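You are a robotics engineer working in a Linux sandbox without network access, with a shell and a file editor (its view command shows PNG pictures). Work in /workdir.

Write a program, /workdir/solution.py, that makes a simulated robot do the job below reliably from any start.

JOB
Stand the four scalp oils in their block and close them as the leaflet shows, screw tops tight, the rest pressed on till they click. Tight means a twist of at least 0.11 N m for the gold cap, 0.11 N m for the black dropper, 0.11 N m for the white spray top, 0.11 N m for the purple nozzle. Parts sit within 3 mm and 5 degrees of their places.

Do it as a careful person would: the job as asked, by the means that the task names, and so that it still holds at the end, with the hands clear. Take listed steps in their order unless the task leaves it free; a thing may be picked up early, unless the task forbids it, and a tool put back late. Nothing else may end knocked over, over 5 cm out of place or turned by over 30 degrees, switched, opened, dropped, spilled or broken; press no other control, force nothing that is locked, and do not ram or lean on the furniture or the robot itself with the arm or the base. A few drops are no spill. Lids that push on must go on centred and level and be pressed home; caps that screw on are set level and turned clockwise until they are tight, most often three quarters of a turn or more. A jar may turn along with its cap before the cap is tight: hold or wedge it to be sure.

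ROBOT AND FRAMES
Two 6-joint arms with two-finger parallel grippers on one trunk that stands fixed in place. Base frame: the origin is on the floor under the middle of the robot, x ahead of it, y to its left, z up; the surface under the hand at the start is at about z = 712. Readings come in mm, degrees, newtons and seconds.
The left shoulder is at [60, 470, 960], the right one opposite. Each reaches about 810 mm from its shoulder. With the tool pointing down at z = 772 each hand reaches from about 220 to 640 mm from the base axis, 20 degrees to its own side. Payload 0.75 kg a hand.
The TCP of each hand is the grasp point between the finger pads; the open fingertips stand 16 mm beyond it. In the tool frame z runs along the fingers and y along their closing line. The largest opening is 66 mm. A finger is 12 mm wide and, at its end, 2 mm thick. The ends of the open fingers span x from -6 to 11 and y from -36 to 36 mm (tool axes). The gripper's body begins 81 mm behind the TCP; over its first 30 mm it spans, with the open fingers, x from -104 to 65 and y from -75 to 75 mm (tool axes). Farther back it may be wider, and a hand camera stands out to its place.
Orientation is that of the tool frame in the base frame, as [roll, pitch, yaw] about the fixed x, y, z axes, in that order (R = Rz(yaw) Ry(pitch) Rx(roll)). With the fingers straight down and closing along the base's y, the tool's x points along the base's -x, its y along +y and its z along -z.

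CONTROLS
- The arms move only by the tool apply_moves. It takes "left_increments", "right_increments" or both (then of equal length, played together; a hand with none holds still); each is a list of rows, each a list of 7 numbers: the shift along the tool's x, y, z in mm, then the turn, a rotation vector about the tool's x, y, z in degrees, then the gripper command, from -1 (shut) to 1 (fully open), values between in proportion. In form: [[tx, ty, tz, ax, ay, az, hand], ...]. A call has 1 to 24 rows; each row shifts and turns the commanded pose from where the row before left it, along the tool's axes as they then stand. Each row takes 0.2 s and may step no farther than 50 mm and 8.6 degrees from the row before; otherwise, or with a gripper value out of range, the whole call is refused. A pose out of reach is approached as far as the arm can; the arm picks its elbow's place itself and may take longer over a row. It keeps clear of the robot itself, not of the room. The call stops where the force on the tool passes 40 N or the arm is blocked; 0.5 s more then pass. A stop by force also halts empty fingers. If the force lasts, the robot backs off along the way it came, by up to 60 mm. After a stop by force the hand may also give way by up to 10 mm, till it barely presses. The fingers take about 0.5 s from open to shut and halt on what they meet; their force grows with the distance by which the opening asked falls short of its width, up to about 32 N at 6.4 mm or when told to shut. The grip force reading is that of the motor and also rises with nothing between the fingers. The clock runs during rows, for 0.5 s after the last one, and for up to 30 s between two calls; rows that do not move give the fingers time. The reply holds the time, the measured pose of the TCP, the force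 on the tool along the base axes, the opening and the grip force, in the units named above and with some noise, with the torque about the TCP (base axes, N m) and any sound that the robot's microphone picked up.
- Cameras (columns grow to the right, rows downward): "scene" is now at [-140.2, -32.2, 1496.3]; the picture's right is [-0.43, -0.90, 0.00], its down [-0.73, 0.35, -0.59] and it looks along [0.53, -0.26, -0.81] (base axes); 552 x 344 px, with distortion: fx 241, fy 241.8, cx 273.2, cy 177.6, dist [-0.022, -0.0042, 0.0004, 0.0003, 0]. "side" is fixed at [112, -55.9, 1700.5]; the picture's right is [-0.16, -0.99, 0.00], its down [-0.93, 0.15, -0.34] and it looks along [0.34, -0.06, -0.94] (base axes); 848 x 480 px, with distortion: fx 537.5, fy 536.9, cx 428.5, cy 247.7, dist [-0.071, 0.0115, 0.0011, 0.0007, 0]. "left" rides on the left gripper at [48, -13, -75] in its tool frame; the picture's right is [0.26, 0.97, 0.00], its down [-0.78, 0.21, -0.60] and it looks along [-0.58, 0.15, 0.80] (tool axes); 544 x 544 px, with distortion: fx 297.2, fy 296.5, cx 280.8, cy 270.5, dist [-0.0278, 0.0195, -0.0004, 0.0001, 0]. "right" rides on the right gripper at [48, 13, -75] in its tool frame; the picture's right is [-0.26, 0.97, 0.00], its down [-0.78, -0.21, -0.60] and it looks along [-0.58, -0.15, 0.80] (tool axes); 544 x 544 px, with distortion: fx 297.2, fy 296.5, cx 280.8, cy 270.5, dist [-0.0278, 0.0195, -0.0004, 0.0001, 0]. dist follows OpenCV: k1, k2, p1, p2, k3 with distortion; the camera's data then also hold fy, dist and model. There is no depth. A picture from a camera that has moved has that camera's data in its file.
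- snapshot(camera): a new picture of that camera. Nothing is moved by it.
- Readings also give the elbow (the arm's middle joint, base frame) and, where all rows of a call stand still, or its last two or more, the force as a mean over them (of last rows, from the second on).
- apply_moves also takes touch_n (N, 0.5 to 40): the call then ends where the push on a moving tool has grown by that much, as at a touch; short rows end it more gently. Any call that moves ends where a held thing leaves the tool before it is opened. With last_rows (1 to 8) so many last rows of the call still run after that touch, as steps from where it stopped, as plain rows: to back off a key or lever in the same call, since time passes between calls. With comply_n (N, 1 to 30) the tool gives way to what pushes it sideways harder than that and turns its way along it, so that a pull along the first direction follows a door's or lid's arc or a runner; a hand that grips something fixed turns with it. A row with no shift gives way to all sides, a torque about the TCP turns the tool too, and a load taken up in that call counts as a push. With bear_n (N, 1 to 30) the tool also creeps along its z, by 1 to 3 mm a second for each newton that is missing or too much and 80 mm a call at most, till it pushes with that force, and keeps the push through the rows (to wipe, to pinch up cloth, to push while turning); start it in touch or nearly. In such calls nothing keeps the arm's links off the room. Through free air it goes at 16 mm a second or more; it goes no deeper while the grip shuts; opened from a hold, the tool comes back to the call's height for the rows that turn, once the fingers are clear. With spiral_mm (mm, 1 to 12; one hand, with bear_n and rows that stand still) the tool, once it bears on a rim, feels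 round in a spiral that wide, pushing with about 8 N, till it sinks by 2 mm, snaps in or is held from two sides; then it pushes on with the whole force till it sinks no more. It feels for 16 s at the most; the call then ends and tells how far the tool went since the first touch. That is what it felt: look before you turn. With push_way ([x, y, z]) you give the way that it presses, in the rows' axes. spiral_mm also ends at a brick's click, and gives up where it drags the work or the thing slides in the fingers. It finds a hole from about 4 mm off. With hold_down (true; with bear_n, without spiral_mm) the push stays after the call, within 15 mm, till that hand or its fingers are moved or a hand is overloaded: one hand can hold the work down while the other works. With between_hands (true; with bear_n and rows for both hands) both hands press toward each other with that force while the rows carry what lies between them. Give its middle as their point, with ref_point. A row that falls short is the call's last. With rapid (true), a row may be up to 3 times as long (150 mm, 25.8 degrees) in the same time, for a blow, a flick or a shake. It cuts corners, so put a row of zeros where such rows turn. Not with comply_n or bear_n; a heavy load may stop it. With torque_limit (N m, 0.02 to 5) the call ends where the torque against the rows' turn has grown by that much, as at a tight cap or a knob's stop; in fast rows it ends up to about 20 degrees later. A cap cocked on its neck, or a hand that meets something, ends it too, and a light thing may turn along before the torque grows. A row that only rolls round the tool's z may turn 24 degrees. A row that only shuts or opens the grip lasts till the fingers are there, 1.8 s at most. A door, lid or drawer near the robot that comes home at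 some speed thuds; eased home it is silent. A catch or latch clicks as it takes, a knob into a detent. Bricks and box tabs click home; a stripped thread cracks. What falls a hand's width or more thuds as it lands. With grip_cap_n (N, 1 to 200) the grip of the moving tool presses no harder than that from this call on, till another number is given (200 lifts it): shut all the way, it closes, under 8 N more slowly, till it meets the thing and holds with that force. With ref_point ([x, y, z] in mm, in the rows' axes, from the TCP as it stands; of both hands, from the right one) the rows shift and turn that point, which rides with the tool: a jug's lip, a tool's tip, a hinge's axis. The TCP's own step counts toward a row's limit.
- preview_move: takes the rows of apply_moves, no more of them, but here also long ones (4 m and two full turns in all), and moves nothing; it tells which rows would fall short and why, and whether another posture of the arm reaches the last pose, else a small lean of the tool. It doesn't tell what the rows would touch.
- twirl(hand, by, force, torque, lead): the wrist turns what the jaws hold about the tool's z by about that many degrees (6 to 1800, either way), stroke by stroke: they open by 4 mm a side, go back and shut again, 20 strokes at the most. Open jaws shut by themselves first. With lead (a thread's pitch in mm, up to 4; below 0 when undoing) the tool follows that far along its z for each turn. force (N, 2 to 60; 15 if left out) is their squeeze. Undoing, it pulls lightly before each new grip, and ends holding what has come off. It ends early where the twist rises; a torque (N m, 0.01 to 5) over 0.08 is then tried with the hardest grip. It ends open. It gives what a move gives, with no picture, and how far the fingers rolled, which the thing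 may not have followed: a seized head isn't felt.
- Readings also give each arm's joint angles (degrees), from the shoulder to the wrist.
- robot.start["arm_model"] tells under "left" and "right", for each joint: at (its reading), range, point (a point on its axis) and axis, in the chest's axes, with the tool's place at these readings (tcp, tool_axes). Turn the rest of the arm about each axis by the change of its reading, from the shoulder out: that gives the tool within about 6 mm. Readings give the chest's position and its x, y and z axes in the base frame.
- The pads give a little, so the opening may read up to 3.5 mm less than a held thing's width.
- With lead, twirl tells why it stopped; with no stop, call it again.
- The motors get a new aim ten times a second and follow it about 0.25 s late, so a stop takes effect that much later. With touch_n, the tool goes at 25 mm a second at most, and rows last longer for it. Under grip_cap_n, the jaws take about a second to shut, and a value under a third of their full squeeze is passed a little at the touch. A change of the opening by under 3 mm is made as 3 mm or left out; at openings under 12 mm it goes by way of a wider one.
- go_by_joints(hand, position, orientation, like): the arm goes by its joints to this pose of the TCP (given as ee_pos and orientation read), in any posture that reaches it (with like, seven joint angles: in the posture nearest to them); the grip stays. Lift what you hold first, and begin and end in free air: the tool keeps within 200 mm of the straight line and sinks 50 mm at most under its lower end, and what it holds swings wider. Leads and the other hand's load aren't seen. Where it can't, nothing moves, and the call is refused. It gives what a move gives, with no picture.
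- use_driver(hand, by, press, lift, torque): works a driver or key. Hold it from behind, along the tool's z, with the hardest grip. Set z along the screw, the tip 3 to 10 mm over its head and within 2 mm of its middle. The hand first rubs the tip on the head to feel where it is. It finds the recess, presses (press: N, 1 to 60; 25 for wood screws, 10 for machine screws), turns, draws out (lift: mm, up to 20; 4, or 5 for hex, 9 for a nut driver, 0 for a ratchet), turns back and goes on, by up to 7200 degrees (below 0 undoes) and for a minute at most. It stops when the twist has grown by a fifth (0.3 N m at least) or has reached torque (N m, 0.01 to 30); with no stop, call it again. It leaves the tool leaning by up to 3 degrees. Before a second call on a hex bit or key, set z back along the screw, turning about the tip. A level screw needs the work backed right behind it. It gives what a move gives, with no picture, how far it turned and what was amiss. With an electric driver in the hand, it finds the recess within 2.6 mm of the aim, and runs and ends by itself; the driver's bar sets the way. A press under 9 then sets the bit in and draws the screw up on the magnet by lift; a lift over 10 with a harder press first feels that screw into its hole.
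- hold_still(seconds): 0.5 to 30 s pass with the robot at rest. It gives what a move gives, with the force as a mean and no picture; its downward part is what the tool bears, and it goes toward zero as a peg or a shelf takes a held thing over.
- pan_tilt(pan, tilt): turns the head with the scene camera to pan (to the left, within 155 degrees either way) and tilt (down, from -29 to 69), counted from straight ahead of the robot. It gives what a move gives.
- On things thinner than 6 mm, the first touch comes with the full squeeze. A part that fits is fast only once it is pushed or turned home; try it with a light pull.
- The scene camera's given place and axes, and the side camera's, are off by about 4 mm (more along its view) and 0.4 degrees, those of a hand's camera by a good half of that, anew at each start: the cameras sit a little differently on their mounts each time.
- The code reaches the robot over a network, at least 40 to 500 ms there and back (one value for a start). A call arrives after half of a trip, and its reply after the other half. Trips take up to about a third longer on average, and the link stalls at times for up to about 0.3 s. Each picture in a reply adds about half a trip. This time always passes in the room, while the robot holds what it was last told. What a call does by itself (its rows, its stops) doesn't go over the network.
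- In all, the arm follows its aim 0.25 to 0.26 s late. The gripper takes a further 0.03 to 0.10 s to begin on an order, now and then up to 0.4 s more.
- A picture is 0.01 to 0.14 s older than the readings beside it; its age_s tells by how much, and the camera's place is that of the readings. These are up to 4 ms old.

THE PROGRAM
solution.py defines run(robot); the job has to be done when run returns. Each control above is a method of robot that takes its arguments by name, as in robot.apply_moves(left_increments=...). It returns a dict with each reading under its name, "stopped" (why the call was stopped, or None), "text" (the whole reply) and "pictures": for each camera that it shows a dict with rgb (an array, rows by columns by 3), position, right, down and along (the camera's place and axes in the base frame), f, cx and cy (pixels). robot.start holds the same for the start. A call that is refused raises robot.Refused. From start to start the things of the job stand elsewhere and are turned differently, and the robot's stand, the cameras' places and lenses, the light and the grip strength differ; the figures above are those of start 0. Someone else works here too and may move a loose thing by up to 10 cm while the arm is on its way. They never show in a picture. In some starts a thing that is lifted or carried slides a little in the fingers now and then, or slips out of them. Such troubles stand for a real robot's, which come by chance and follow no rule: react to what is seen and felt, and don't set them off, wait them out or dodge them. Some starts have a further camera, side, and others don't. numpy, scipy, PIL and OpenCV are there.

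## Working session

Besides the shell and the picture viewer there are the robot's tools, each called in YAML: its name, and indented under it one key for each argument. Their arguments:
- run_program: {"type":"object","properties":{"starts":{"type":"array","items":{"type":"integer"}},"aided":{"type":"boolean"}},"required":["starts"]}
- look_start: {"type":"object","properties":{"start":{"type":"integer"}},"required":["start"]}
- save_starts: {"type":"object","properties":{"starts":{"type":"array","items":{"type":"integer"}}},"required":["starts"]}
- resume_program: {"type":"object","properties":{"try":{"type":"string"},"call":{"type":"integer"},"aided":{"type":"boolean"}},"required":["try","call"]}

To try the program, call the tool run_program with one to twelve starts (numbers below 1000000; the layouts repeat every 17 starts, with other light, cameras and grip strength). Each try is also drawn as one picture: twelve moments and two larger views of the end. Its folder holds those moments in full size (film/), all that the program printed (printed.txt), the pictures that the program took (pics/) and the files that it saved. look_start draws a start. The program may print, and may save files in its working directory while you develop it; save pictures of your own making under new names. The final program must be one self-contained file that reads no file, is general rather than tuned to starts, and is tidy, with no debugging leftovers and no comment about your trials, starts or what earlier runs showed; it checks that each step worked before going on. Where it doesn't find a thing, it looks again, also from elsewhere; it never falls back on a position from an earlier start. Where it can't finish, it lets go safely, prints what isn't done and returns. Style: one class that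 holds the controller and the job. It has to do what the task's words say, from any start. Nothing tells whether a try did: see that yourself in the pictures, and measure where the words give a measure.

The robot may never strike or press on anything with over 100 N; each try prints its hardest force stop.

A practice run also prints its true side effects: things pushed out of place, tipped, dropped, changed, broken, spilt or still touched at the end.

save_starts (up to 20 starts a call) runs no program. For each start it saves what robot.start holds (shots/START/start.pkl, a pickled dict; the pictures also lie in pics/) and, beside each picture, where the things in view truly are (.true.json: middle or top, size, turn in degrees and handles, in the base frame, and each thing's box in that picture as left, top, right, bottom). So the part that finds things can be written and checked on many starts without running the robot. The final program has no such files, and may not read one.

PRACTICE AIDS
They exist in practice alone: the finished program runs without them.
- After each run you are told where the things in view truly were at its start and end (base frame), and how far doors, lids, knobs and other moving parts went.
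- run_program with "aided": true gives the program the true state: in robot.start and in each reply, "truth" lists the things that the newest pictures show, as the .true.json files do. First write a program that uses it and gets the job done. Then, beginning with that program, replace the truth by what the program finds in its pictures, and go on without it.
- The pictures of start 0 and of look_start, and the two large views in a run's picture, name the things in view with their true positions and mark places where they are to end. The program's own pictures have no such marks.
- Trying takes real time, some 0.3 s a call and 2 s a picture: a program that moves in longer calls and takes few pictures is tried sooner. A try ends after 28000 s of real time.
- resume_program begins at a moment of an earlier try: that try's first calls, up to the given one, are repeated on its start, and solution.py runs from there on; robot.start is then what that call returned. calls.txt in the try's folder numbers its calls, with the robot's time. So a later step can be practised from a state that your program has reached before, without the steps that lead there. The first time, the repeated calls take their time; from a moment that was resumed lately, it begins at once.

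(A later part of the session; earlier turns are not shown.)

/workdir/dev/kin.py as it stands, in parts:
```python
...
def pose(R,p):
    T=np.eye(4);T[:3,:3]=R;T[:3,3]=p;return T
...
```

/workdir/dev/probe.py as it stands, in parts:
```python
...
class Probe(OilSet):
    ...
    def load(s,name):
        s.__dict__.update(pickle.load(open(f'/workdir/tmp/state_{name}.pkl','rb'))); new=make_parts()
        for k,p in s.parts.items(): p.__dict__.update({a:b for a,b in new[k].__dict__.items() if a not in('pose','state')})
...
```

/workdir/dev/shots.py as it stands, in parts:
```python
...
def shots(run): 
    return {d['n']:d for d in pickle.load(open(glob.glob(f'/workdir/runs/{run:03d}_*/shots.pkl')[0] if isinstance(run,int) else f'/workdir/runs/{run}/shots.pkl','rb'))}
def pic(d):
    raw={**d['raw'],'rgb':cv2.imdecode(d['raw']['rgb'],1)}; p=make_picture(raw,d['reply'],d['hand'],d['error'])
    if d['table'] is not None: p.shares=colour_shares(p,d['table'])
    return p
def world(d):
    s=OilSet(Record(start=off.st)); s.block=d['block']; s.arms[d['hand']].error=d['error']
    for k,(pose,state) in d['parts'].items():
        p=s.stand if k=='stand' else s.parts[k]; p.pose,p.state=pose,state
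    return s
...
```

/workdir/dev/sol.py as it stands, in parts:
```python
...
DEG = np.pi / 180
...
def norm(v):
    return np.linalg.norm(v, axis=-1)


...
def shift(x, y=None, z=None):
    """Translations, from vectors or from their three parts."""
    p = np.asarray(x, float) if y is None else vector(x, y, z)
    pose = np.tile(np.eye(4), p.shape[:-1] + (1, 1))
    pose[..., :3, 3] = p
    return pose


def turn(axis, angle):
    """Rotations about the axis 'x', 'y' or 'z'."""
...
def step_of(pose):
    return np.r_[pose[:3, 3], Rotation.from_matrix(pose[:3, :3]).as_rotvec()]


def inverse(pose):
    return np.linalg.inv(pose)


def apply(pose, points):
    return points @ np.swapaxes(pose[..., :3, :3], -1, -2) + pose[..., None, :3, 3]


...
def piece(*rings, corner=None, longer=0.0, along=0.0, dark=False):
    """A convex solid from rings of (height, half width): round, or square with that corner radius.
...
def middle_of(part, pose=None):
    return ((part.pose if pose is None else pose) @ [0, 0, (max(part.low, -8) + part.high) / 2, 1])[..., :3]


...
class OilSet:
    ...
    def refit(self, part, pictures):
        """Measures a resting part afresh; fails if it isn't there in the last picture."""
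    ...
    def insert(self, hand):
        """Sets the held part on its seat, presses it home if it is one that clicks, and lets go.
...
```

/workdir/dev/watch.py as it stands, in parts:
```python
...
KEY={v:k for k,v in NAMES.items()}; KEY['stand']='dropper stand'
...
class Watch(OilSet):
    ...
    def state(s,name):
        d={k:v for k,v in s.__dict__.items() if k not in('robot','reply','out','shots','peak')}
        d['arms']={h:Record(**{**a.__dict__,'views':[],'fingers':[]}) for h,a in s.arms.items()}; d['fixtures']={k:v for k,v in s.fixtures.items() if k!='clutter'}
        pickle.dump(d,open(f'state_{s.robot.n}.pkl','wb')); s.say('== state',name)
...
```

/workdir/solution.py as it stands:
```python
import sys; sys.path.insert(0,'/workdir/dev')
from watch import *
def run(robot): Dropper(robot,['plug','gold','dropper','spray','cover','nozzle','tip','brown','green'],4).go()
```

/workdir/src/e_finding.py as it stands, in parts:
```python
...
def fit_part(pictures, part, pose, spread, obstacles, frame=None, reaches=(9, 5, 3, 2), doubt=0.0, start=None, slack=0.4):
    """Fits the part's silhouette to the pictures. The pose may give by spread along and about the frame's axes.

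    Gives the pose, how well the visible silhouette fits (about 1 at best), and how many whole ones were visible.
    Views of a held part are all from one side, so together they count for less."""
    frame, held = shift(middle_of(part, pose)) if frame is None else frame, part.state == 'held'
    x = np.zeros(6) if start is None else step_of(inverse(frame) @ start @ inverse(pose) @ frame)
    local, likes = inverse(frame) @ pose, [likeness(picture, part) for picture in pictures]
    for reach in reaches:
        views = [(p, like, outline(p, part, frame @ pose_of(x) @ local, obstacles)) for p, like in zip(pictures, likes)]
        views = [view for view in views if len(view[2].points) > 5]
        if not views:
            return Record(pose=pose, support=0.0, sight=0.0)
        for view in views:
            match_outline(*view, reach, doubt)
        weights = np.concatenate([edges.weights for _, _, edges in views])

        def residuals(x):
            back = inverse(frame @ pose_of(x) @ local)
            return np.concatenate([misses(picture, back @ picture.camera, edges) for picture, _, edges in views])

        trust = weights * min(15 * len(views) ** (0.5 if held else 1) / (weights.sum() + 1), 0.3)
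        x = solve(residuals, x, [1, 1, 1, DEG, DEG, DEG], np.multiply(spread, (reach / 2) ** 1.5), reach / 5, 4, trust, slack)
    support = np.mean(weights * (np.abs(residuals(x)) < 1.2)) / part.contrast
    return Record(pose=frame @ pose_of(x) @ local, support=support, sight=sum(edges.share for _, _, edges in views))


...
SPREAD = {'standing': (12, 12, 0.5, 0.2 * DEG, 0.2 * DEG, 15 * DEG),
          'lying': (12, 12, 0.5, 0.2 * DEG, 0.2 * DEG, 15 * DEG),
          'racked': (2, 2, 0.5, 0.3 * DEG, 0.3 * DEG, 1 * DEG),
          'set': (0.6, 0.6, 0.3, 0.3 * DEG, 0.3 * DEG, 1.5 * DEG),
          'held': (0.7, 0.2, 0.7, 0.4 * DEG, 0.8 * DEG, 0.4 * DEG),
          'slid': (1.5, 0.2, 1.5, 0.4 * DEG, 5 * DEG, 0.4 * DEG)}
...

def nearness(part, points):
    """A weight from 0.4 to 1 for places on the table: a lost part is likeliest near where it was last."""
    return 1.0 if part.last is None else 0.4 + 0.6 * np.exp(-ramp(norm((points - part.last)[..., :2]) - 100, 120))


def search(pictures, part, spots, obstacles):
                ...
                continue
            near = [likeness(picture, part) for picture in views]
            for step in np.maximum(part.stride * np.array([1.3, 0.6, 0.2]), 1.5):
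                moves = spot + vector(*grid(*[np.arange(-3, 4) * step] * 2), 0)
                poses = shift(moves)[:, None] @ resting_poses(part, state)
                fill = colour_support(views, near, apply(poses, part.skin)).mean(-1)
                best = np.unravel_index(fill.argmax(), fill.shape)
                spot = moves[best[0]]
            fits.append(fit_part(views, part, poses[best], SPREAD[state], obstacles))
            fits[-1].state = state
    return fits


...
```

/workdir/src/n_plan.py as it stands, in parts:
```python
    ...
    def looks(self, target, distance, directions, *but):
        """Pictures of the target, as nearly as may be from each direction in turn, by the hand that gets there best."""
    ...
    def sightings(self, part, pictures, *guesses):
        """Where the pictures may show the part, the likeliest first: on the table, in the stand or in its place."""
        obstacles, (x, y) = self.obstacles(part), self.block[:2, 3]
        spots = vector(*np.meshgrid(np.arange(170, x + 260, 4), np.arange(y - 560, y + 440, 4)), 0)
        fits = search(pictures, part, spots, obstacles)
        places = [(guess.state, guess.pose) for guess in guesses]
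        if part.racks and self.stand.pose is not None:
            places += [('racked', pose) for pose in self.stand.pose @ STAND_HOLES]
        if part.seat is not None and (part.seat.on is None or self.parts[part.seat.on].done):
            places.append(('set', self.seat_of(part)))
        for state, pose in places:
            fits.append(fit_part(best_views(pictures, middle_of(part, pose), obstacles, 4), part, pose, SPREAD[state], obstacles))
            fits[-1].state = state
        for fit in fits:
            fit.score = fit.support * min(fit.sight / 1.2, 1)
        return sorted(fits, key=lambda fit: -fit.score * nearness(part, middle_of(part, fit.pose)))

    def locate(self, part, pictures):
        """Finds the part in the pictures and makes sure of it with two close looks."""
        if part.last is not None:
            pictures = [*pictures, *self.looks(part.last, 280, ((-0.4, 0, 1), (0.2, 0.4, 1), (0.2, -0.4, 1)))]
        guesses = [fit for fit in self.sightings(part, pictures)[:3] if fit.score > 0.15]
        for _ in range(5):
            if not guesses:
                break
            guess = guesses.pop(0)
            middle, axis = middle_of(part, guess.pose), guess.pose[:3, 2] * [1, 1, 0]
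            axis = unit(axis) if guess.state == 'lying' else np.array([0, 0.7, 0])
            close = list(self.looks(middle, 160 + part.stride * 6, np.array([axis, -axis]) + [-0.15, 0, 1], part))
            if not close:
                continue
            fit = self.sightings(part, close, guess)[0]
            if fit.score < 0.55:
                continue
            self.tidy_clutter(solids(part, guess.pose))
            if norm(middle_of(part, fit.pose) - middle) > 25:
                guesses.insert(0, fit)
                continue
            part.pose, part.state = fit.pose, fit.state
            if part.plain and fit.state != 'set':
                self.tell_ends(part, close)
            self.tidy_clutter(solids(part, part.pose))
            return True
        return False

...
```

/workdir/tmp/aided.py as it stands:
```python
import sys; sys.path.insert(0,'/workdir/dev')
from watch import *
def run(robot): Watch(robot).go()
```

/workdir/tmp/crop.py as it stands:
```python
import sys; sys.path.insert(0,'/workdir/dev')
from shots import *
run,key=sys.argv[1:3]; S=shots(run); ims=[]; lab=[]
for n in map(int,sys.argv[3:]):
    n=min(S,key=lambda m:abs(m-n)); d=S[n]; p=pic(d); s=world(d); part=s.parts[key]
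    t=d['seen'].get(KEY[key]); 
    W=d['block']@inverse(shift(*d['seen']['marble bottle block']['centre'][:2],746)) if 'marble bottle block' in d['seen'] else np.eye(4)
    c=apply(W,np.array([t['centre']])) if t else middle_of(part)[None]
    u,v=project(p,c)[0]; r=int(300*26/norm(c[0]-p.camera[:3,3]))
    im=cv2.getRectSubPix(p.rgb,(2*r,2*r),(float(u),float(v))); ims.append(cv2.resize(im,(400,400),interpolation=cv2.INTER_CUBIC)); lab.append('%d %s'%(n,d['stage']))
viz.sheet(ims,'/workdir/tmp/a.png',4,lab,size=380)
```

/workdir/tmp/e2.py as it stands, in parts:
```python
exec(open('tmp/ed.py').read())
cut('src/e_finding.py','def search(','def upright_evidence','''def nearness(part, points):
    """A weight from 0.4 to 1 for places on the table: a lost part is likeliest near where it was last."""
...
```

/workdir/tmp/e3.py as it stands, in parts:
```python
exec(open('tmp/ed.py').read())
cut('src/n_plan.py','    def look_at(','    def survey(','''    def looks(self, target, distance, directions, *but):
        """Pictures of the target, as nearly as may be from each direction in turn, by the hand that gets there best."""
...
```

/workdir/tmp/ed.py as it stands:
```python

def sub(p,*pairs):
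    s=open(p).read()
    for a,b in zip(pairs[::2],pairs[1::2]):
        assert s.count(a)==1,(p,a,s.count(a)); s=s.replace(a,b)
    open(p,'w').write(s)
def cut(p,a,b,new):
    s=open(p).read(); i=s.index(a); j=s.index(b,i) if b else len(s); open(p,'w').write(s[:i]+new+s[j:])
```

```bash
cd /workdir; awk '/state plug/{f=1} /state gold/{f=0} f' runs/035_start80/log.txt | grep -av "  off\|load\|refit\|seat " | cut -c1-150; echo; grep -a -B12 "holds up" runs/034_start70/log.txt | head -14 | cut -c1-170; echo;  grep -a -B9 -A14 "all the way" runs/034_start68/log.txt | head -24 | cut -c1-170
```

```text
419/794 == state plug
419/794 plan plug left lean 40 w 16 set [446. 239. 801.] cost 6.0 0.0s
432/814 picked gap 15.0 21.2
447/833     sink True 4.4:[-0.1  0.2  5.1] 2.1:[-0.3  0.4  2.5]
449/835     sink False 0.5:[0.2 0.1 0.8] -2.0:[ 0.7 -0.3  0.5]
451/837     push 20 [-0.4  0.1 -1. ] [1.5, -1.0, 12.9]
452/839     push 27 [-1.2  0.5 -5. ] [2.7, -2.1, 13.7]
452/839 press False [-1.5  0.5 -6. ] [2.7, -2.1, 13.7]
456/845 inserted plug
456/845 push_home
458/848 seated plug 0.9 err [-0.7 -0.1 -0.8] tilt 0/0 
467/860   ! apply_moves  stopped in row 2 (left hand): the held thing left the tool; the commanded pose is now the 
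467/862     push 20 [ 0.2 -0.3 -0.1] [-1.8, -0.1, 4.0]
467/862 press False [ 0.2 -0.3 -0.1] [-1.8, -0.1, 4.0]
472/868 FAILED Failed('the roller ball plug did not click') ['mount', 'mount', 'push_home', 'push_home']
472/868 MAKE SAFE NoneType: None
474/872 == state plug
474/872 push_home
476/874 seated plug 1.2 err [-0.4  0.  -0.4] tilt 0/0 
485/886     push 20 [ 0.1 -0.  -0.4] [0.6, -0.1, 14.8]
486/886   ! apply_moves ['heard: snap'] 
486/888     push 27 [-0.4 -0.1 -0.9] [2.3, -1.8, 22.3]
486/888 press True [-0.3 -0.1 -1.3] [2.3, -1.8, 22.3]
494/903 seated plug 0.2 err [-0.1  0.1  0.2] tilt 0/0 

622/944   stroke -7 gap 26.3 [0.09, 0.2, -0.14]
633/954   tighten [-0.01, -0.03, 0.02, 0.02, 0.0, -0.03, 0.03, 0.03] 0.1
644/965   tighten [0.02, 0.22, 0.3, 0.48, 0.52, 0.5, 0.5, 0.36] 32.6
652/977   seat spray [0.1 0.2 0. ]
652/977 seated spray 0.5 err [-0.1  0.2  1. ] tilt 0/0 
652/977 == state cover
652/977 plan cover left lean 25 w 24 set [444. 112. 821.] cost 4.6 0.2s
653/982     off left 0.7 [ 1.4  3.5 -2.9] [-23.  51.  65. -30.  62.  95.]
654/982   refit s1.04 v1.00 [-0.1  0.4 -0. ] err [-0.7  0.8  0.9] tilt 0/0 
656/983   refit s0.65 v1.00 [ 0.4 -1.3 -0.3] err [-0.3 -0.4  0.6] tilt 0/0 
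658/985   refit s1.02 v1.00 [-0.2 -0.2 -0.1] err [-0.6  0.1  0.8] tilt 0/0 
659/987     off left 0.35 [ 6.7 10.   1.5] [-27.  49.  81. -31.  32.  62.]
659/987 FAILED Failed('something holds up the left arm') ['mount', 'mount', 'transfer', 'pick', 'pick', 'settle', 'trim', 'trim']

261/425   seat brown [ 0.3 -0.2 -0.8]
266/430     sink False 23.8:[-0.2  1.5 21.7] 21.5:[-0.1  1.6 21.5] 18.0:[ 0.2  1.4 21.3]
266/430   loosen
268/431   load s0.86 [ 0.3 -0.6 -1.9]  err [-0.2 -0.6 -4.8] tilt 1/7 
268/431   seat brown [ 0.2 -0.1 -0.6]
279/440     sink True 23.8:[-0.2  0.2 21.4] 21.5:[-1.4 -2.1 19.3] 18.0:[-1.1 -2.6 18.3] 12.0:[-1.4 -2.8 11.8] 6.0:[-1.3 -2.9  5.8]
280/441     sink False 0.5:[-1.3 -2.9  2.8]
281/441   loosen
281/441   load s0.94 [-2.3 -2.6  3.8]  err [ 0.8 -0.1 -1. ] tilt 5/5 
281/441 FAILED Failed('the brown bottle did not go all the way down') ['mount', 'mount', 'transfer', 'insert', 'insert']
281/441 MAKE SAFE NoneType: None
283/444   load s1.08 [-2.3 -2.6  3. ]  err [ 0.1 -0.6 -0.9] tilt 5/5 
285/447   load s1.26 [-2.3 -2.6  3.2]  err [ 0.8 -1.2 -1.9] tilt 0/0 
286/448     off left 0.35 [-1.4  1.6 -2.9] [-17.  56.  60. -36.  58.  97.]
294/455     sink False 1.5:[ 1.8 -0.2  1.9] -1.0:[ 1.2 -0.5 -1. ] -3.5:[ 1.4 -0.7 -1. ]
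298/459 == state brown
298/459 plan brown left lean 20 w 27 set [545.  94. 720.] cost 4.5 0.1s
300/463   refit s1.29 v1.00 [ 1.6  0.5 -0.8] err [ 0.7  0.5 -0.8] tilt 0/0 
302/465   refit s1.32 v1.00 [-0.   0.2 -0.5] err [ 0.6  0.7 -1.3] tilt 0/0 
303/466     off left 0.4 [ 1.8 -1.3  3.2] [-30.  50.  69.  16.  42. -34.]
304/466   refit s1.37 v0.96 [ 0.  -0.1 -0.2] err [ 0.9  0.7 -1.6] tilt 0/0 
304/466     off left 0.35 [ 1.8 -1.3  3.2] [-30.  50.  69.  16.  42. -34.]
311/474 picked gap 25.8 30.0
312/476     off left 0.7 [-3.5 -0.3 -0.7] [-44.  53.  53.  18.  58. -46.]
```

```bash
cd /workdir; python3 - <<'EOF'
import sys; sys.path.insert(0,'/workdir/dev')
from shots import *
S=shots('034_start70'); s=world(S[654]); part=s.parts['cover']; pics=[]
for n in (654,656,658):
    pics.append(pic(S[n])); a=part.pose.copy(); s.refit(part,pics); print((step_of(inverse(a)@part.pose)/[1,1,1,DEG,DEG,DEG]).round(1), (S[n]['parts']['cover'][0][:3,0]).round(2))
print((pics[-1].joints/DEG).round())
EOF
sed -n '656,661p' runs/034_start70/calls.txt
```

```text
[-0.   0.4 -0.  -0.   0.   1.4] [1.   0.01 0.  ]
[ 0.3 -0.5  0.  -0.  -0.1  8.4] [1.   0.03 0.  ]
[-0.2  0.  -0.   0.1 -0.  28.5] [0.98 0.18 0.  ]
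[-25.  55.  69. -32.  51.  89.]
656 983.5 s snapshot
657 985.2 s apply_moves
658 985.3 s snapshot
659 987.0 s apply_moves
660 988.2 s apply_moves
661 989.0 s go_by_joints
```

```bash
cd /workdir; cat > tmp/e4.py <<'EOF'
exec(open('tmp/ed.py').read())
sub('src/e_finding.py','''    x = np.zeros(6) if start is None else''','''    if part.period == 1 and abs(frame[:3, 2] @ pose[:3, 2]) > 0.9:
        spread = [*spread[:5], 0.2 * DEG]  # a round part's turn about its axis can't be seen
    x = np.zeros(6) if start is None else''',
'''            fits.append(fit_part(views, part, poses[best], SPREAD[state], obstacles))
            fits[-1].state = state
    return fits
''','''            found = [fit_part(views, part, poses[best], SPREAD[state], obstacles)]
            if state == 'lying' and not part.plain:
                found.append(fit_part(views, part, end_for_end(part, found[0].pose), SPREAD[state], obstacles))
            fits += [Record(**vars(fit), state=state) for fit in found]
    return fits
''','''def nearness(''','''def end_for_end(part, pose):
    """The lying part turned round on the table, about its bulkiest piece."""
    middle = apply(pose, max(part.pieces, key=lambda solid: solid.size.prod()).middle[None])[0]
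    return shift(middle) @ turn('z', np.pi) @ shift(-middle) @ pose


def nearness(''')
sub('src/n_plan.py','np.arange(170, x + 260, 4)','np.arange(170, x + 340, 4)',
'''        guesses = [fit for fit in self.sightings(part, pictures)[:3] if fit.score > 0.15]
        for _ in range(5):
            if not guesses:
                break
            guess = guesses.pop(0)
''','''        guesses = [fit for fit in self.sightings(part, pictures) if fit.score > 0.15]
        for _ in range(4):
            if not guesses:
                break
            guess = guesses[0]
''','''            close = list(self.looks(''','''            guesses = [other for other in guesses if norm(middle_of(part, other.pose) - middle) > 25]
            close = list(self.looks(''')
EOF
python3 tmp/e4.py; python3 dev/build.py; python3 - <<'EOF'
import sys; sys.path.insert(0,'/workdir/dev')
from shots import *
for run,key,lo,hi in (('035_start78','brown',256,260),('035_start79','green',426,432),('035_start79','dropper',870,875),('035_start75','nozzle',888,893),('035_start81','nozzle',890,895)):
    S=shots(run); ns=[n for n in sorted(S) if lo<=n<=hi][-2:]; s=world(S[ns[-1]]); part=s.parts[key]; F=s.sightings(part,[pic(S[n]) for n in ns]); t=S[ns[-1]]['seen'][KEY[key]]
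    print(run,key,t['yaw']-90,[(f.state[:3],round(f.score,2),round(np.arctan2(f.pose[1,2],f.pose[0,2])/DEG)) for f in F[:5]])
EOF
python3 tmp/crop.py 035_start78 brown 258 260 263 281
```

```text
035_start78 brown -22.0 [('lyi', np.float64(1.35), 67), ('lyi', np.float64(1.34), 67), ('lyi', np.float64(1.34), 67), ('lyi', np.float64(0.62), -112), ('lyi', np.float64(0.62), -111)]
035_start79 green -8.0 [('lyi', np.float64(1.42), 172), ('lyi', np.float64(1.42), 172), ('lyi', np.float64(1.41), 172), ('lyi', np.float64(1.41), 172), ('lyi', np.float64(0.84), -8)]
035_start79 dropper -213.0 [('lyi', np.float64(1.61), 145), ('lyi', np.float64(1.61), 145), ('lyi', np.float64(0.94), -35), ('lyi', np.float64(0.94), -35), ('lyi', np.float64(0.59), -149)]
035_start75 nozzle 48.0 [('lyi', np.float64(0.8), -128), ('lyi', np.float64(0.8), -128), ('sta', np.float64(0.39), 94), ('sta', np.float64(0.31), 60), ('sta', np.float64(0.3), 89)]
035_start81 nozzle -202.0 [('lyi', np.float64(0.68), -176), ('sta', np.float64(0.5), 125), ('lyi', np.float64(0.39), 5), ('lyi', np.float64(0.12), 166), ('sta', np.float64(0.1), -89)]
```

View /workdir/tmp/a.png

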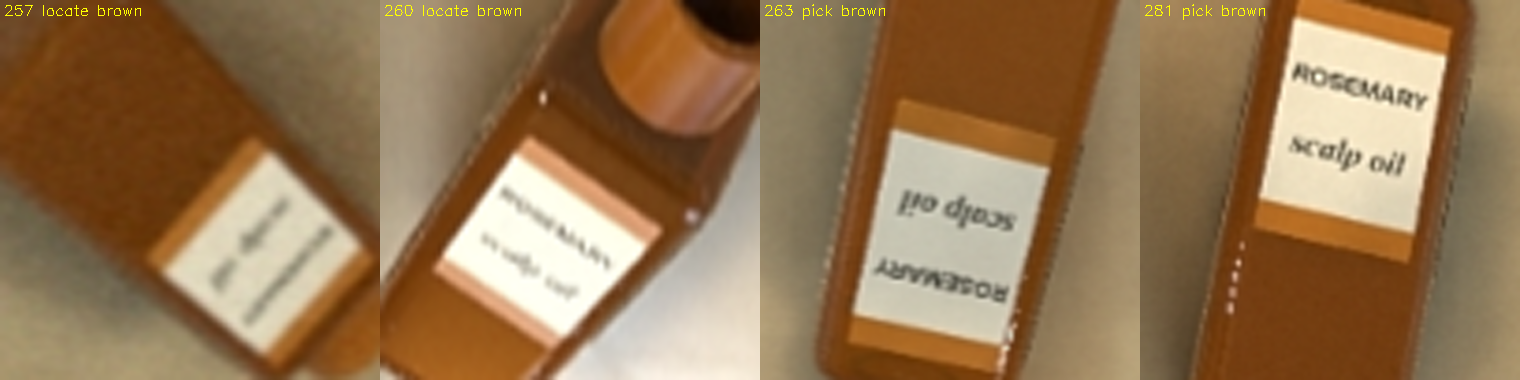

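```bash
cd /workdir; cp tmp/aided.py solution.py
```

```text
(no output)
```

run_program:
  starts: [82,83,84,85,86,87,88,89]
  aided: true

```text
start 82: the program ran to its end; ended at 1348 s after 942 calls; force stops 0; side effects: none; picture: runs/036_start82/film.png
truly, at the start (base frame, mm): brown square bottle middle [351.0, 214.0, 752.0], turned 101.0 degrees; blue square bottle middle [600.0, 207.0, 752.0], turned -97.0 degrees; green square bottle middle [337.0, 286.0, 760.0], turned -103.0 degrees; pink square bottle middle [374.0, 396.0, 762.0], turned -134.0 degrees; roller ball plug middle [439.0, -114.0, 795.0], turned -17.0 degrees; gold cap middle [319.0, -141.0, 724.0], turned 163.0 degrees; black dropper middle [423.0, -166.0, 787.0], turned -17.0 degrees; white spray top middle [407.0, -219.0, 776.0], turned -17.0 degrees; clear spray cover middle [545.0, 123.0, 724.0], turned 104.0 degrees; purple nozzle middle [338.0, 147.0, 723.0], turned 92.0 degrees; red tip cap middle [362.0, 58.0, 719.0], turned -28.0 degrees; marble bottle block middle [446.0, 140.0, 729.0], turned -90.0 degrees; dropper stand middle [423.0, -166.0, 752.0], turned -107.0 degrees; brass leg middle [296.0, -350.0, 765.0], turned 0.0 degrees; leaflet middle [758.0, 173.0, 845.0], turned -86.0 degrees; brass leg middle [296.0, -400.0, 765.0], turned 0.0 degrees
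truly, at the end (base frame, mm): brown square bottle middle [446.0, 236.0, 760.0], turned 87.0 degrees; blue square bottle middle [446.0, 174.0, 760.0], turned -92.0 degrees; green square bottle middle [446.0, 110.0, 768.0], turned 179.0 degrees; pink square bottle middle [446.0, 44.0, 770.0], turned -91.0 degrees; roller ball plug middle [446.0, 236.0, 803.0], turned -62.0 degrees; gold cap middle [446.0, 236.0, 803.0], turned -23.0 degrees; black dropper middle [446.0, 174.0, 782.0], turned -127.0 degrees; white spray top middle [446.0, 110.0, 787.0], turned -137.0 degrees; clear spray cover middle [446.0, 110.0, 832.0], turned 110.0 degrees; purple nozzle middle [446.0, 44.0, 831.0], turned -70.0 degrees; red tip cap middle [446.0, 44.0, 850.0], turned 88.0 degrees; brass leg middle [296.0, -500.0, 765.0], turned 0.0 degrees; brass leg middle [296.0, -450.0, 765.0], turned 0.0 degrees; brass leg middle [296.0, -400.0, 765.0], turned 0.0 degrees; brass leg middle [296.0, -350.0, 765.0], turned 0.0 degrees; leg block middle [296.0, -425.0, 722.0], turned -90.0 degrees
431 s: the green bottle left the fingers
All four oils stand closed in their block.
calls 942 pics 237 sim 1348.4 real 834 cpu 130

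start 83: the program ran to its end; ended at 1596 s after 940 calls; force stops 0; side effects: none; picture: runs/036_start83/film.png
truly, at the start (base frame, mm): brown square bottle middle [568.0, 176.0, 752.0], turned -40.0 degrees; blue square bottle middle [412.0, 53.0, 752.0], turned -168.0 degrees; green square bottle middle [315.0, 16.0, 760.0], turned 178.0 degrees; pink square bottle middle [366.0, 119.0, 762.0], turned -53.0 degrees; roller ball plug middle [508.0, -261.0, 795.0], turned -4.0 degrees; gold cap middle [656.0, -322.0, 724.0], turned -91.0 degrees; black dropper middle [504.0, -316.0, 787.0], turned -4.0 degrees; white spray top middle [500.0, -370.0, 776.0], turned -4.0 degrees; clear spray cover middle [625.0, -162.0, 724.0], turned 52.0 degrees; purple nozzle middle [292.0, -119.0, 723.0], turned -163.0 degrees; red tip cap middle [646.0, -388.0, 719.0], turned 67.0 degrees; dropper stand middle [504.0, -316.0, 752.0], turned -94.0 degrees; brass leg middle [346.0, -550.0, 765.0], turned 0.0 degrees; brass leg middle [346.0, -600.0, 765.0], turned 0.0 degrees; marble bottle block middle [496.0, -60.0, 729.0], turned -90.0 degrees; brass leg middle [346.0, -650.0, 765.0], turned 0.0 degrees
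truly, at the end (base frame, mm): brown square bottle middle [496.0, 36.0, 760.0], turned -92.0 degrees; blue square bottle middle [496.0, -26.0, 760.0], turned 178.0 degrees; green square bottle middle [496.0, -90.0, 768.0], turned 178.0 degrees; pink square bottle middle [496.0, -156.0, 770.0], turned -2.0 degrees; roller ball plug middle [496.0, 36.0, 803.0], turned 75.0 degrees; gold cap middle [496.0, 36.0, 803.0], turned -70.0 degrees; black dropper middle [496.0, -26.0, 782.0], turned -16.0 degrees; white spray top middle [496.0, -90.0, 787.0], turned 129.0 degrees; clear spray cover middle [496.0, -90.0, 832.0], turned 63.0 degrees; purple nozzle middle [496.0, -156.0, 831.0], turned -14.0 degrees; red tip cap middle [496.0, -156.0, 850.0], turned 53.0 degrees; brass leg middle [346.0, -550.0, 765.0], turned 0.0 degrees; brass leg middle [346.0, -600.0, 765.0], turned 0.0 degrees; brass leg middle [346.0, -650.0, 765.0], turned 0.0 degrees; leg block middle [346.0, -625.0, 722.0], turned -90.0 degrees; brass leg middle [346.0, -700.0, 765.0], turned 0.0 degrees
All four oils stand closed in their block.
calls 940 pics 228 sim 1596.1 real 869 cpu 117

start 84: the program ran to its end; ended at 1570 s after 950 calls; force stops 0; side effects: none; picture: runs/036_start84/film.png
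truly, at the start (base frame, mm): brown square bottle middle [506.0, 159.0, 752.0], turned -62.0 degrees; blue square bottle middle [521.0, 261.0, 752.0], turned -105.0 degrees; green square bottle middle [595.0, 65.0, 760.0], turned 117.0 degrees; pink square bottle middle [399.0, 86.0, 762.0], turned 144.0 degrees; roller ball plug middle [482.0, -230.0, 795.0], turned 10.0 degrees; gold cap middle [398.0, 4.0, 724.0], turned -78.0 degrees; black dropper middle [491.0, -285.0, 787.0], turned 10.0 degrees; white spray top middle [501.0, -339.0, 776.0], turned 10.0 degrees; clear spray cover middle [357.0, -167.0, 724.0], turned 123.0 degrees; purple nozzle middle [342.0, -64.0, 723.0], turned -30.0 degrees; red tip cap middle [620.0, -310.0, 719.0], turned 24.0 degrees; marble bottle block middle [496.0, -10.0, 729.0], turned -90.0 degrees; dropper stand middle [491.0, -285.0, 752.0], turned -80.0 degrees; brass leg middle [346.0, -500.0, 765.0], turned 0.0 degrees; brass leg middle [346.0, -550.0, 765.0], turned 0.0 degrees; brass leg middle [346.0, -600.0, 765.0], turned 0.0 degrees
truly, at the end (base frame, mm): brown square bottle middle [496.0, 86.0, 760.0], turned -93.0 degrees; blue square bottle middle [496.0, 24.0, 760.0], turned -92.0 degrees; green square bottle middle [496.0, -40.0, 768.0], turned 89.0 degrees; pink square bottle middle [496.0, -106.0, 770.0], turned 178.0 degrees; roller ball plug middle [496.0, 86.0, 803.0], turned 62.0 degrees; gold cap middle [496.0, 86.0, 803.0], turned 131.0 degrees; black dropper middle [496.0, 24.0, 782.0], turned 162.0 degrees; white spray top middle [496.0, -40.0, 787.0], turned 105.0 degrees; clear spray cover middle [496.0, -40.0, 832.0], turned -6.0 degrees; purple nozzle middle [496.0, -106.0, 831.0],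 turned -22.0 degrees; red tip cap middle [496.0, -106.0, 850.0], turned 58.0 degrees; brass leg middle [346.0, -500.0, 765.0], turned 0.0 degrees; brass leg middle [346.0, -550.0, 765.0], turned 0.0 degrees; brass leg middle [346.0, -600.0, 765.0], turned 0.0 degrees; brass leg middle [346.0, -650.0, 765.0], turned 0.0 degrees; leg block middle [346.0, -575.0, 722.0], turned -90.0 degrees
All four oils stand closed in their block.
calls 950 pics 205 sim 1569.7 real 865 cpu 107

start 85: the program ran to its end; ended at 641 s after 340 calls; force stops 0; side effects: none; picture: runs/036_start85/film.png
truly, at the start (base frame, mm): brown square bottle middle [453.0, -65.0, 752.0], turned 140.0 degrees; blue square bottle middle [659.0, 83.0, 752.0], turned -73.0 degrees; green square bottle middle [455.0, 94.0, 760.0], turned 139.0 degrees; pink square bottle middle [654.0, -18.0, 762.0], turned -118.0 degrees; roller ball plug middle [556.0, -213.0, 795.0], turned 1.0 degrees; gold cap middle [357.0, -182.0, 724.0], turned -89.0 degrees; black dropper middle [557.0, -268.0, 787.0], turned 1.0 degrees; white spray top middle [558.0, -323.0, 776.0], turned 1.0 degrees; clear spray cover middle [388.0, 4.0, 724.0], turned -151.0 degrees; purple nozzle middle [617.0, -442.0, 723.0], turned 8.0 degrees; red tip cap middle [459.0, -173.0, 719.0], turned 151.0 degrees; brass leg middle [396.0, -500.0, 765.0], turned 0.0 degrees; dropper stand middle [557.0, -268.0, 752.0], turned -89.0 degrees; brass leg middle [396.0, -550.0, 765.0], turned 0.0 degrees; marble bottle block middle [546.0, -10.0, 729.0], turned -90.0 degrees; brass leg middle [396.0, -600.0, 765.0], turned 0.0 degrees
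truly, at the end (base frame, mm): brown square bottle middle [547.0, 86.0, 760.0], turned 90.0 degrees; blue square bottle middle [701.0, 118.0, 729.0], turned -51.0 degrees; green square bottle middle [455.0, 94.0, 760.0], turned 139.0 degrees; pink square bottle middle [358.0, -89.0, 762.0], turned 179.0 degrees; roller ball plug middle [556.0, -213.0, 795.0], turned 1.0 degrees; gold cap middle [357.0, -182.0, 724.0], turned -89.0 degrees; black dropper middle [557.0, -268.0, 787.0], turned 1.0 degrees; white spray top middle [558.0, -323.0, 776.0], turned 1.0 degrees; clear spray cover middle [388.0, 4.0, 724.0], turned -151.0 degrees; purple nozzle middle [617.0, -442.0, 723.0], turned 8.0 degrees; red tip cap middle [459.0, -122.0, 719.0], turned 150.0 degrees; brass leg middle [396.0, -500.0, 765.0], turned 0.0 degrees; brass leg middle [396.0, -550.0, 765.0], turned 0.0 degrees; brass leg middle [396.0, -600.0, 765.0], turned 0.0 degrees; brass leg middle [396.0, -650.0, 765.0], turned 0.0 degrees; leg block middle [396.0, -575.0, 722.0], turned -90.0 degrees
478 s: the blue bottle left the fingers
611 s: no way was found to move the blue bottle
617 s: no way was found to move the blue bottle
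620 s: no way was found to move the blue bottle
624 s: no way was found to move the blue bottle
628 s: no way was found to move the blue bottle
631 s: no way was found to move the blue bottle
635 s: no way was found to move the blue bottle
Stopped: a step failed too often
Not done: blue bottle, green bottle, pink bottle, roller ball plug, gold cap, black dropper, white spray top, clear spray cover, purple nozzle, red tip cap
calls 340 pics 122 sim 641.3 real 432 cpu 85

start 86: the program ran to its end; ended at 1639 s after 883 calls; force stops 0; side effects: none; picture: runs/036_start86/film.png
truly, at the start (base frame, mm): brown square bottle middle [572.0, 323.0, 752.0], turned -37.0 degrees; blue square bottle middle [330.0, 140.0, 752.0], turned -135.0 degrees; green square bottle middle [414.0, 160.0, 760.0], turned -90.0 degrees; pink square bottle middle [590.0, 66.0, 762.0], turned 123.0 degrees; roller ball plug middle [549.0, -108.0, 795.0], turned -5.0 degrees; gold cap middle [511.0, 268.0, 724.0], turned -167.0 degrees; black dropper middle [544.0, -163.0, 787.0], turned -5.0 degrees; white spray top middle [539.0, -218.0, 776.0], turned -5.0 degrees; clear spray cover middle [342.0, -193.0, 724.0], turned 50.0 degrees; purple nozzle middle [405.0, 42.0, 723.0], turned -129.0 degrees; red tip cap middle [322.0, -2.0, 719.0], turned 30.0 degrees; dropper stand middle [544.0, -163.0, 752.0], turned -95.0 degrees; brass leg middle [346.0, -400.0, 765.0], turned 0.0 degrees; marble bottle block middle [496.0, 90.0, 729.0], turned -90.0 degrees; brass leg middle [346.0, -450.0, 765.0], turned 0.0 degrees; brass leg middle [346.0, -500.0, 765.0], turned 0.0 degrees
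truly, at the end (base frame, mm): brown square bottle middle [496.0, 186.0, 760.0], turned -93.0 degrees; blue square bottle middle [496.0, 124.0, 760.0], turned 178.0 degrees; green square bottle middle [496.0, 60.0, 768.0], turned -1.0 degrees; pink square bottle middle [496.0, -6.0, 770.0], turned 90.0 degrees; roller ball plug middle [496.0, 186.0, 803.0], turned 71.0 degrees; gold cap middle [496.0, 186.0, 803.0], turned -70.0 degrees; black dropper middle [496.0, 124.0, 782.0], turned -137.0 degrees; white spray top middle [496.0, 60.0, 787.0], turned -136.0 degrees; clear spray cover middle [496.0, 60.0, 832.0], turned -84.0 degrees; purple nozzle middle [496.0, -6.0, 831.0], turned -105.0 degrees; red tip cap middle [496.0, -6.0, 850.0], turned 81.0 degrees; brass leg middle [346.0, -500.0, 765.0], turned 0.0 degrees; brass leg middle [346.0, -450.0, 765.0], turned 0.0 degrees; brass leg middle [346.0, -550.0, 765.0], turned 0.0 degrees; brass leg middle [346.0, -400.0, 765.0], turned 0.0 degrees; leg block middle [346.0, -475.0, 722.0], turned -90.0 degrees
All four oils stand closed in their block.
calls 883 pics 201 sim 1638.5 real 855 cpu 107

start 87: the program ran to its end; ended at 1538 s after 969 calls; force stops 0; side effects: none; picture: runs/036_start87/film.png
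truly, at the start (base frame, mm): brown square bottle middle [293.0, 278.0, 752.0], turned -164.0 degrees; blue square bottle middle [466.0, 391.0, 752.0], turned 19.0 degrees; green square bottle middle [328.0, 177.0, 760.0], turned -72.0 degrees; pink square bottle middle [302.0, 425.0, 762.0], turned -97.0 degrees; roller ball plug middle [468.0, -46.0, 795.0], turned -5.0 degrees; gold cap middle [352.0, -111.0, 724.0], turned -134.0 degrees; black dropper middle [464.0, -101.0, 787.0], turned -5.0 degrees; white spray top middle [460.0, -156.0, 776.0], turned -5.0 degrees; clear spray cover middle [534.0, 161.0, 724.0], turned 120.0 degrees; purple nozzle middle [354.0, -240.0, 723.0], turned -60.0 degrees; red tip cap middle [536.0, -198.0, 719.0], turned 172.0 degrees; dropper stand middle [464.0, -101.0, 752.0], turned -95.0 degrees; marble bottle block middle [446.0, 140.0, 729.0], turned -90.0 degrees; brass leg middle [296.0, -350.0, 765.0], turned 0.0 degrees; brass leg middle [296.0, -400.0, 765.0], turned 0.0 degrees; brass leg middle [296.0, -450.0, 765.0], turned 0.0 degrees
truly, at the end (base frame, mm): brown square bottle middle [446.0, 236.0, 760.0], turned 177.0 degrees; blue square bottle middle [446.0, 174.0, 760.0], turned -2.0 degrees; green square bottle middle [446.0, 110.0, 768.0], turned -92.0 degrees; pink square bottle middle [446.0, 44.0, 770.0], turned 179.0 degrees; roller ball plug middle [446.0, 236.0, 803.0], turned 62.0 degrees; gold cap middle [446.0, 236.0, 803.0], turned 130.0 degrees; black dropper middle [446.0, 174.0, 782.0], turned -117.0 degrees; white spray top middle [446.0, 110.0, 787.0], turned 153.0 degrees; clear spray cover middle [446.0, 110.0, 832.0], turned 105.0 degrees; purple nozzle middle [446.0, 44.0,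 831.0], turned -67.0 degrees; red tip cap middle [446.0, 44.0, 850.0], turned 105.0 degrees; brass leg middle [296.0, -500.0, 765.0], turned 0.0 degrees; brass leg middle [296.0, -450.0, 765.0], turned 0.0 degrees; brass leg middle [296.0, -400.0, 765.0], turned 0.0 degrees; brass leg middle [296.0, -350.0, 765.0], turned 0.0 degrees; leg block middle [296.0, -425.0, 722.0], turned -90.0 degrees
1324 s: the red tip cap is not where it was
All four oils stand closed in their block.
calls 969 pics 236 sim 1537.9 real 861 cpu 121

start 88: the program ran to its end; ended at 1387 s after 936 calls; force stops 0; side effects: none; picture: runs/036_start88/film.png
truly, at the start (base frame, mm): brown square bottle middle [563.0, 222.0, 752.0], turned -43.0 degrees; blue square bottle middle [358.0, 483.0, 752.0], turned 70.0 degrees; green square bottle middle [311.0, 235.0, 760.0], turned -37.0 degrees; pink square bottle middle [335.0, 407.0, 762.0], turned 57.0 degrees; roller ball plug middle [529.0, -10.0, 795.0], turned 15.0 degrees; gold cap middle [446.0, -105.0, 724.0], turned -11.0 degrees; black dropper middle [543.0, -63.0, 787.0], turned 15.0 degrees; white spray top middle [557.0, -116.0, 776.0], turned 15.0 degrees; clear spray cover middle [356.0, -214.0, 724.0], turned -121.0 degrees; purple nozzle middle [546.0, 125.0, 723.0], turned 32.0 degrees; red tip cap middle [434.0, -40.0, 719.0], turned -10.0 degrees; brass leg middle [296.0, -300.0, 765.0], turned 0.0 degrees; dropper stand middle [543.0, -63.0, 752.0], turned -75.0 degrees; marble bottle block middle [446.0, 190.0, 729.0], turned -90.0 degrees; brass leg middle [296.0, -350.0, 765.0], turned 0.0 degrees; brass leg middle [296.0, -400.0, 765.0], turned 0.0 degrees
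truly, at the end (base frame, mm): brown square bottle middle [446.0, 286.0, 760.0], turned -93.0 degrees; blue square bottle middle [446.0, 224.0, 760.0], turned 88.0 degrees; green square bottle middle [446.0, 160.0, 768.0], turned -1.0 degrees; pink square bottle middle [446.0, 94.0, 770.0], turned 89.0 degrees; roller ball plug middle [446.0, 286.0, 803.0], turned 99.0 degrees; gold cap middle [446.0, 286.0, 803.0], turned 139.0 degrees; black dropper middle [446.0, 224.0, 782.0], turned -103.0 degrees; white spray top middle [446.0, 160.0, 787.0], turned 176.0 degrees; clear spray cover middle [446.0, 160.0, 832.0], turned 150.0 degrees; purple nozzle middle [446.0, 94.0, 831.0], turned -37.0 degrees; red tip cap middle [446.0, 94.0, 850.0], turned 109.0 degrees; brass leg middle [296.0, -450.0, 765.0], turned 0.0 degrees; brass leg middle [296.0, -400.0, 765.0], turned 0.0 degrees; brass leg middle [296.0, -350.0, 765.0], turned 0.0 degrees; copper spoon middle [296.0, -592.0, 720.0], turned 90.0 degrees; brass leg middle [296.0, -300.0, 765.0], turned 0.0 degrees
All four oils stand closed in their block.
calls 936 pics 212 sim 1386.5 real 821 cpu 112

start 89: the program ran to its end; ended at 1657 s after 990 calls; force stops 0; side effects: none; picture: runs/036_start89/film.png
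truly, at the start (base frame, mm): brown square bottle middle [414.0, 138.0, 752.0], turned -163.0 degrees; blue square bottle middle [639.0, 422.0, 752.0], turned 145.0 degrees; green square bottle middle [339.0, 86.0, 760.0], turned -47.0 degrees; pink square bottle middle [300.0, 237.0, 762.0], turned 2.0 degrees; roller ball plug middle [545.0, -131.0, 795.0], turned 1.0 degrees; gold cap middle [426.0, 202.0, 724.0], turned -141.0 degrees; black dropper middle [546.0, -186.0, 787.0], turned 1.0 degrees; white spray top middle [546.0, -241.0, 776.0], turned 1.0 degrees; clear spray cover middle [405.0, 4.0, 724.0], turned 165.0 degrees; purple nozzle middle [393.0, -248.0, 723.0], turned 114.0 degrees; red tip cap middle [299.0, 10.0, 719.0], turned 80.0 degrees; copper spoon middle [346.0, -692.0, 720.0], turned 90.0 degrees; brass leg middle [346.0, -550.0, 765.0], turned 0.0 degrees; red candle cup middle [346.0, -835.0, 727.0], turned 0.0 degrees; brass leg middle [346.0, -500.0, 765.0], turned 0.0 degrees; warmer base middle [496.0, -710.0, 722.0], turned -90.0 degrees
truly, at the end (base frame, mm): brown square bottle middle [496.0, 186.0, 760.0], turned 178.0 degrees; blue square bottle middle [496.0, 124.0, 760.0], turned 88.0 degrees; green square bottle middle [496.0, 60.0, 768.0], turned -92.0 degrees; pink square bottle middle [496.0, -6.0, 770.0], turned 89.0 degrees; roller ball plug middle [496.0, 186.0, 803.0], turned -14.0 degrees; gold cap middle [496.0, 186.0, 803.0], turned -165.0 degrees; black dropper middle [496.0, 124.0, 782.0], turned -92.0 degrees; white spray top middle [496.0, 60.0, 787.0], turned 176.0 degrees; clear spray cover middle [496.0, 60.0, 832.0], turned 180.0 degrees; purple nozzle middle [496.0, -6.0, 831.0], turned -4.0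 degrees; red tip cap middle [496.0, -6.0, 850.0], turned 101.0 degrees; brass leg middle [346.0, -500.0, 765.0], turned 0.0 degrees; brass leg middle [346.0, -450.0, 765.0], turned 0.0 degrees; brass leg middle [346.0, -550.0, 765.0], turned 0.0 degrees; brass leg middle [346.0, -400.0, 765.0], turned 0.0 degrees; leg block middle [346.0, -475.0, 722.0], turned -90.0 degrees
1336 s: the purple nozzle has slid in the fingers
All four oils stand closed in their block.
calls 990 pics 215 sim 1657.0 real 901 cpu 111
```

```bash
cd /workdir; awk '/state fetch/{f=1} f' runs/036_start85/log.txt | grep -av "  off\|load\|refit\|seat \|sink" | head -30 | cut -c1-150; grep -a -B3 -A1 "left the fingers" runs/036_start82/log.txt | cut -c1-150;  grep -a "located green" runs/036_start82/log.txt; S=$(python3 -c "
import pickle;print(*[d['n'] for d in pickle.load(open('/workdir/runs/036_start85/shots.pkl','rb'))][-2:])"); python3 dev/shots.py 036_start85 $S; python3 -c "
import cv2,numpy as np,glob
a=cv2.imread('/workdir/tmp/a.png')[:,:1080]; f=cv2.imread(sorted(glob.glob('/workdir/runs/036_start85/film/11*'))[0]); f=cv2.resize(f,(int(f.shape[1]*a.shape[0]/f.shape[0]),a.shape[0])); cv2.imwrite('/workdir/tmp/a.png',np.concatenate([a,f],1))"
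```

```text
167/372 == state fetch
167/372 plan pink right lean 60 w 22 standing [358. -85. 712.] cost 19.2 0.4s
177/386 picked gap 20.9 32.4
187/400 == state brown
187/400 plan brown left lean 30 w 27 set [545.  95. 720.] cost 5.6 0.1s
198/418 picked gap 26.3 32.3
214/435   loosen
232/453 inserted brown
236/461 seated brown 0.1 err [-0.4 -0.3  0. ] tilt 0/0 
236/461 == state blue
236/461 plan blue left lean 50 w 18 set [546.  33. 720.] cost 9.9 0.8s
249/476   ! apply_moves  stopped in row 6 (left hand): the held thing left the tool; the commanded pose is now the 
249/478 FAILED Failed('the blue bottle left the fingers') ['mount', 'mount', 'transfer', 'pick', 'pick', 'slide', 'slide', 'move', 'play', 'play', 'lo
249/478 MAKE SAFE NoneType: None
252/483 == state survey
308/561 clutter 10447 bare 344
318/589   sight blue 12 lyi [700. 129.] 0.92 5.0 | lyi [700. 129.] 0.92 4.8 | lyi [706. 134.] 0.56 4.8
325/611   sight blue 2 lyi [700. 130.] 0.90 2.0 | lyi [703. 130.] 0.64 2.0 | lyi [710. 133.] 0.46 1.5
325/611 located blue lying err [ 0.6 -0.1  0.4] tilt 90/90 dyaw -179 RSS 500
325/611 == state blue
325/611 FAILED Failed('no way was found to move the blue bottle') ['mount', 'mount', 'transfer', 'plan', 'plan']
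325/611 MAKE SAFE NoneType: None
327/617 == state blue
327/617 FAILED Failed('no way was found to move the blue bottle') ['mount', 'mount', 'transfer', 'plan', 'plan']
327/617 MAKE SAFE NoneType: None
329/620 == state blue
329/620 FAILED Failed('no way was found to move the blue bottle') ['mount', 'mount', 'transfer', 'plan', 'plan']
329/620 MAKE SAFE NoneType: None
331/624 == state blue
331/624 FAILED Failed('no way was found to move the blue bottle') ['mount', 'mount', 'transfer', 'plan', 'plan']
251/425   refit s1.26 v0.95 [-0.  -0.1 -0.2] err [-0.2 -0.1 -0.3] tilt 0/0 
253/429 picked gap 37.4 32.2
254/429   ! apply_moves ['heard: thud'] stopped in row 7 (left hand): the held thing left the tool; the commanded pose is now the 
254/431 FAILED Failed('the green bottle left the fingers') ['mount', 'mount', 'transfer', 'insert', 'insert', 'bring', 'travel', 'move', 'play', 'play
254/431 MAKE SAFE NoneType: None
120/219 located green standing err [-0.2  0.2 -0.1] tilt 0/0 
324/528 located green standing err [-0.  -0.6 -0.3] tilt 0/0  RSS 494
```

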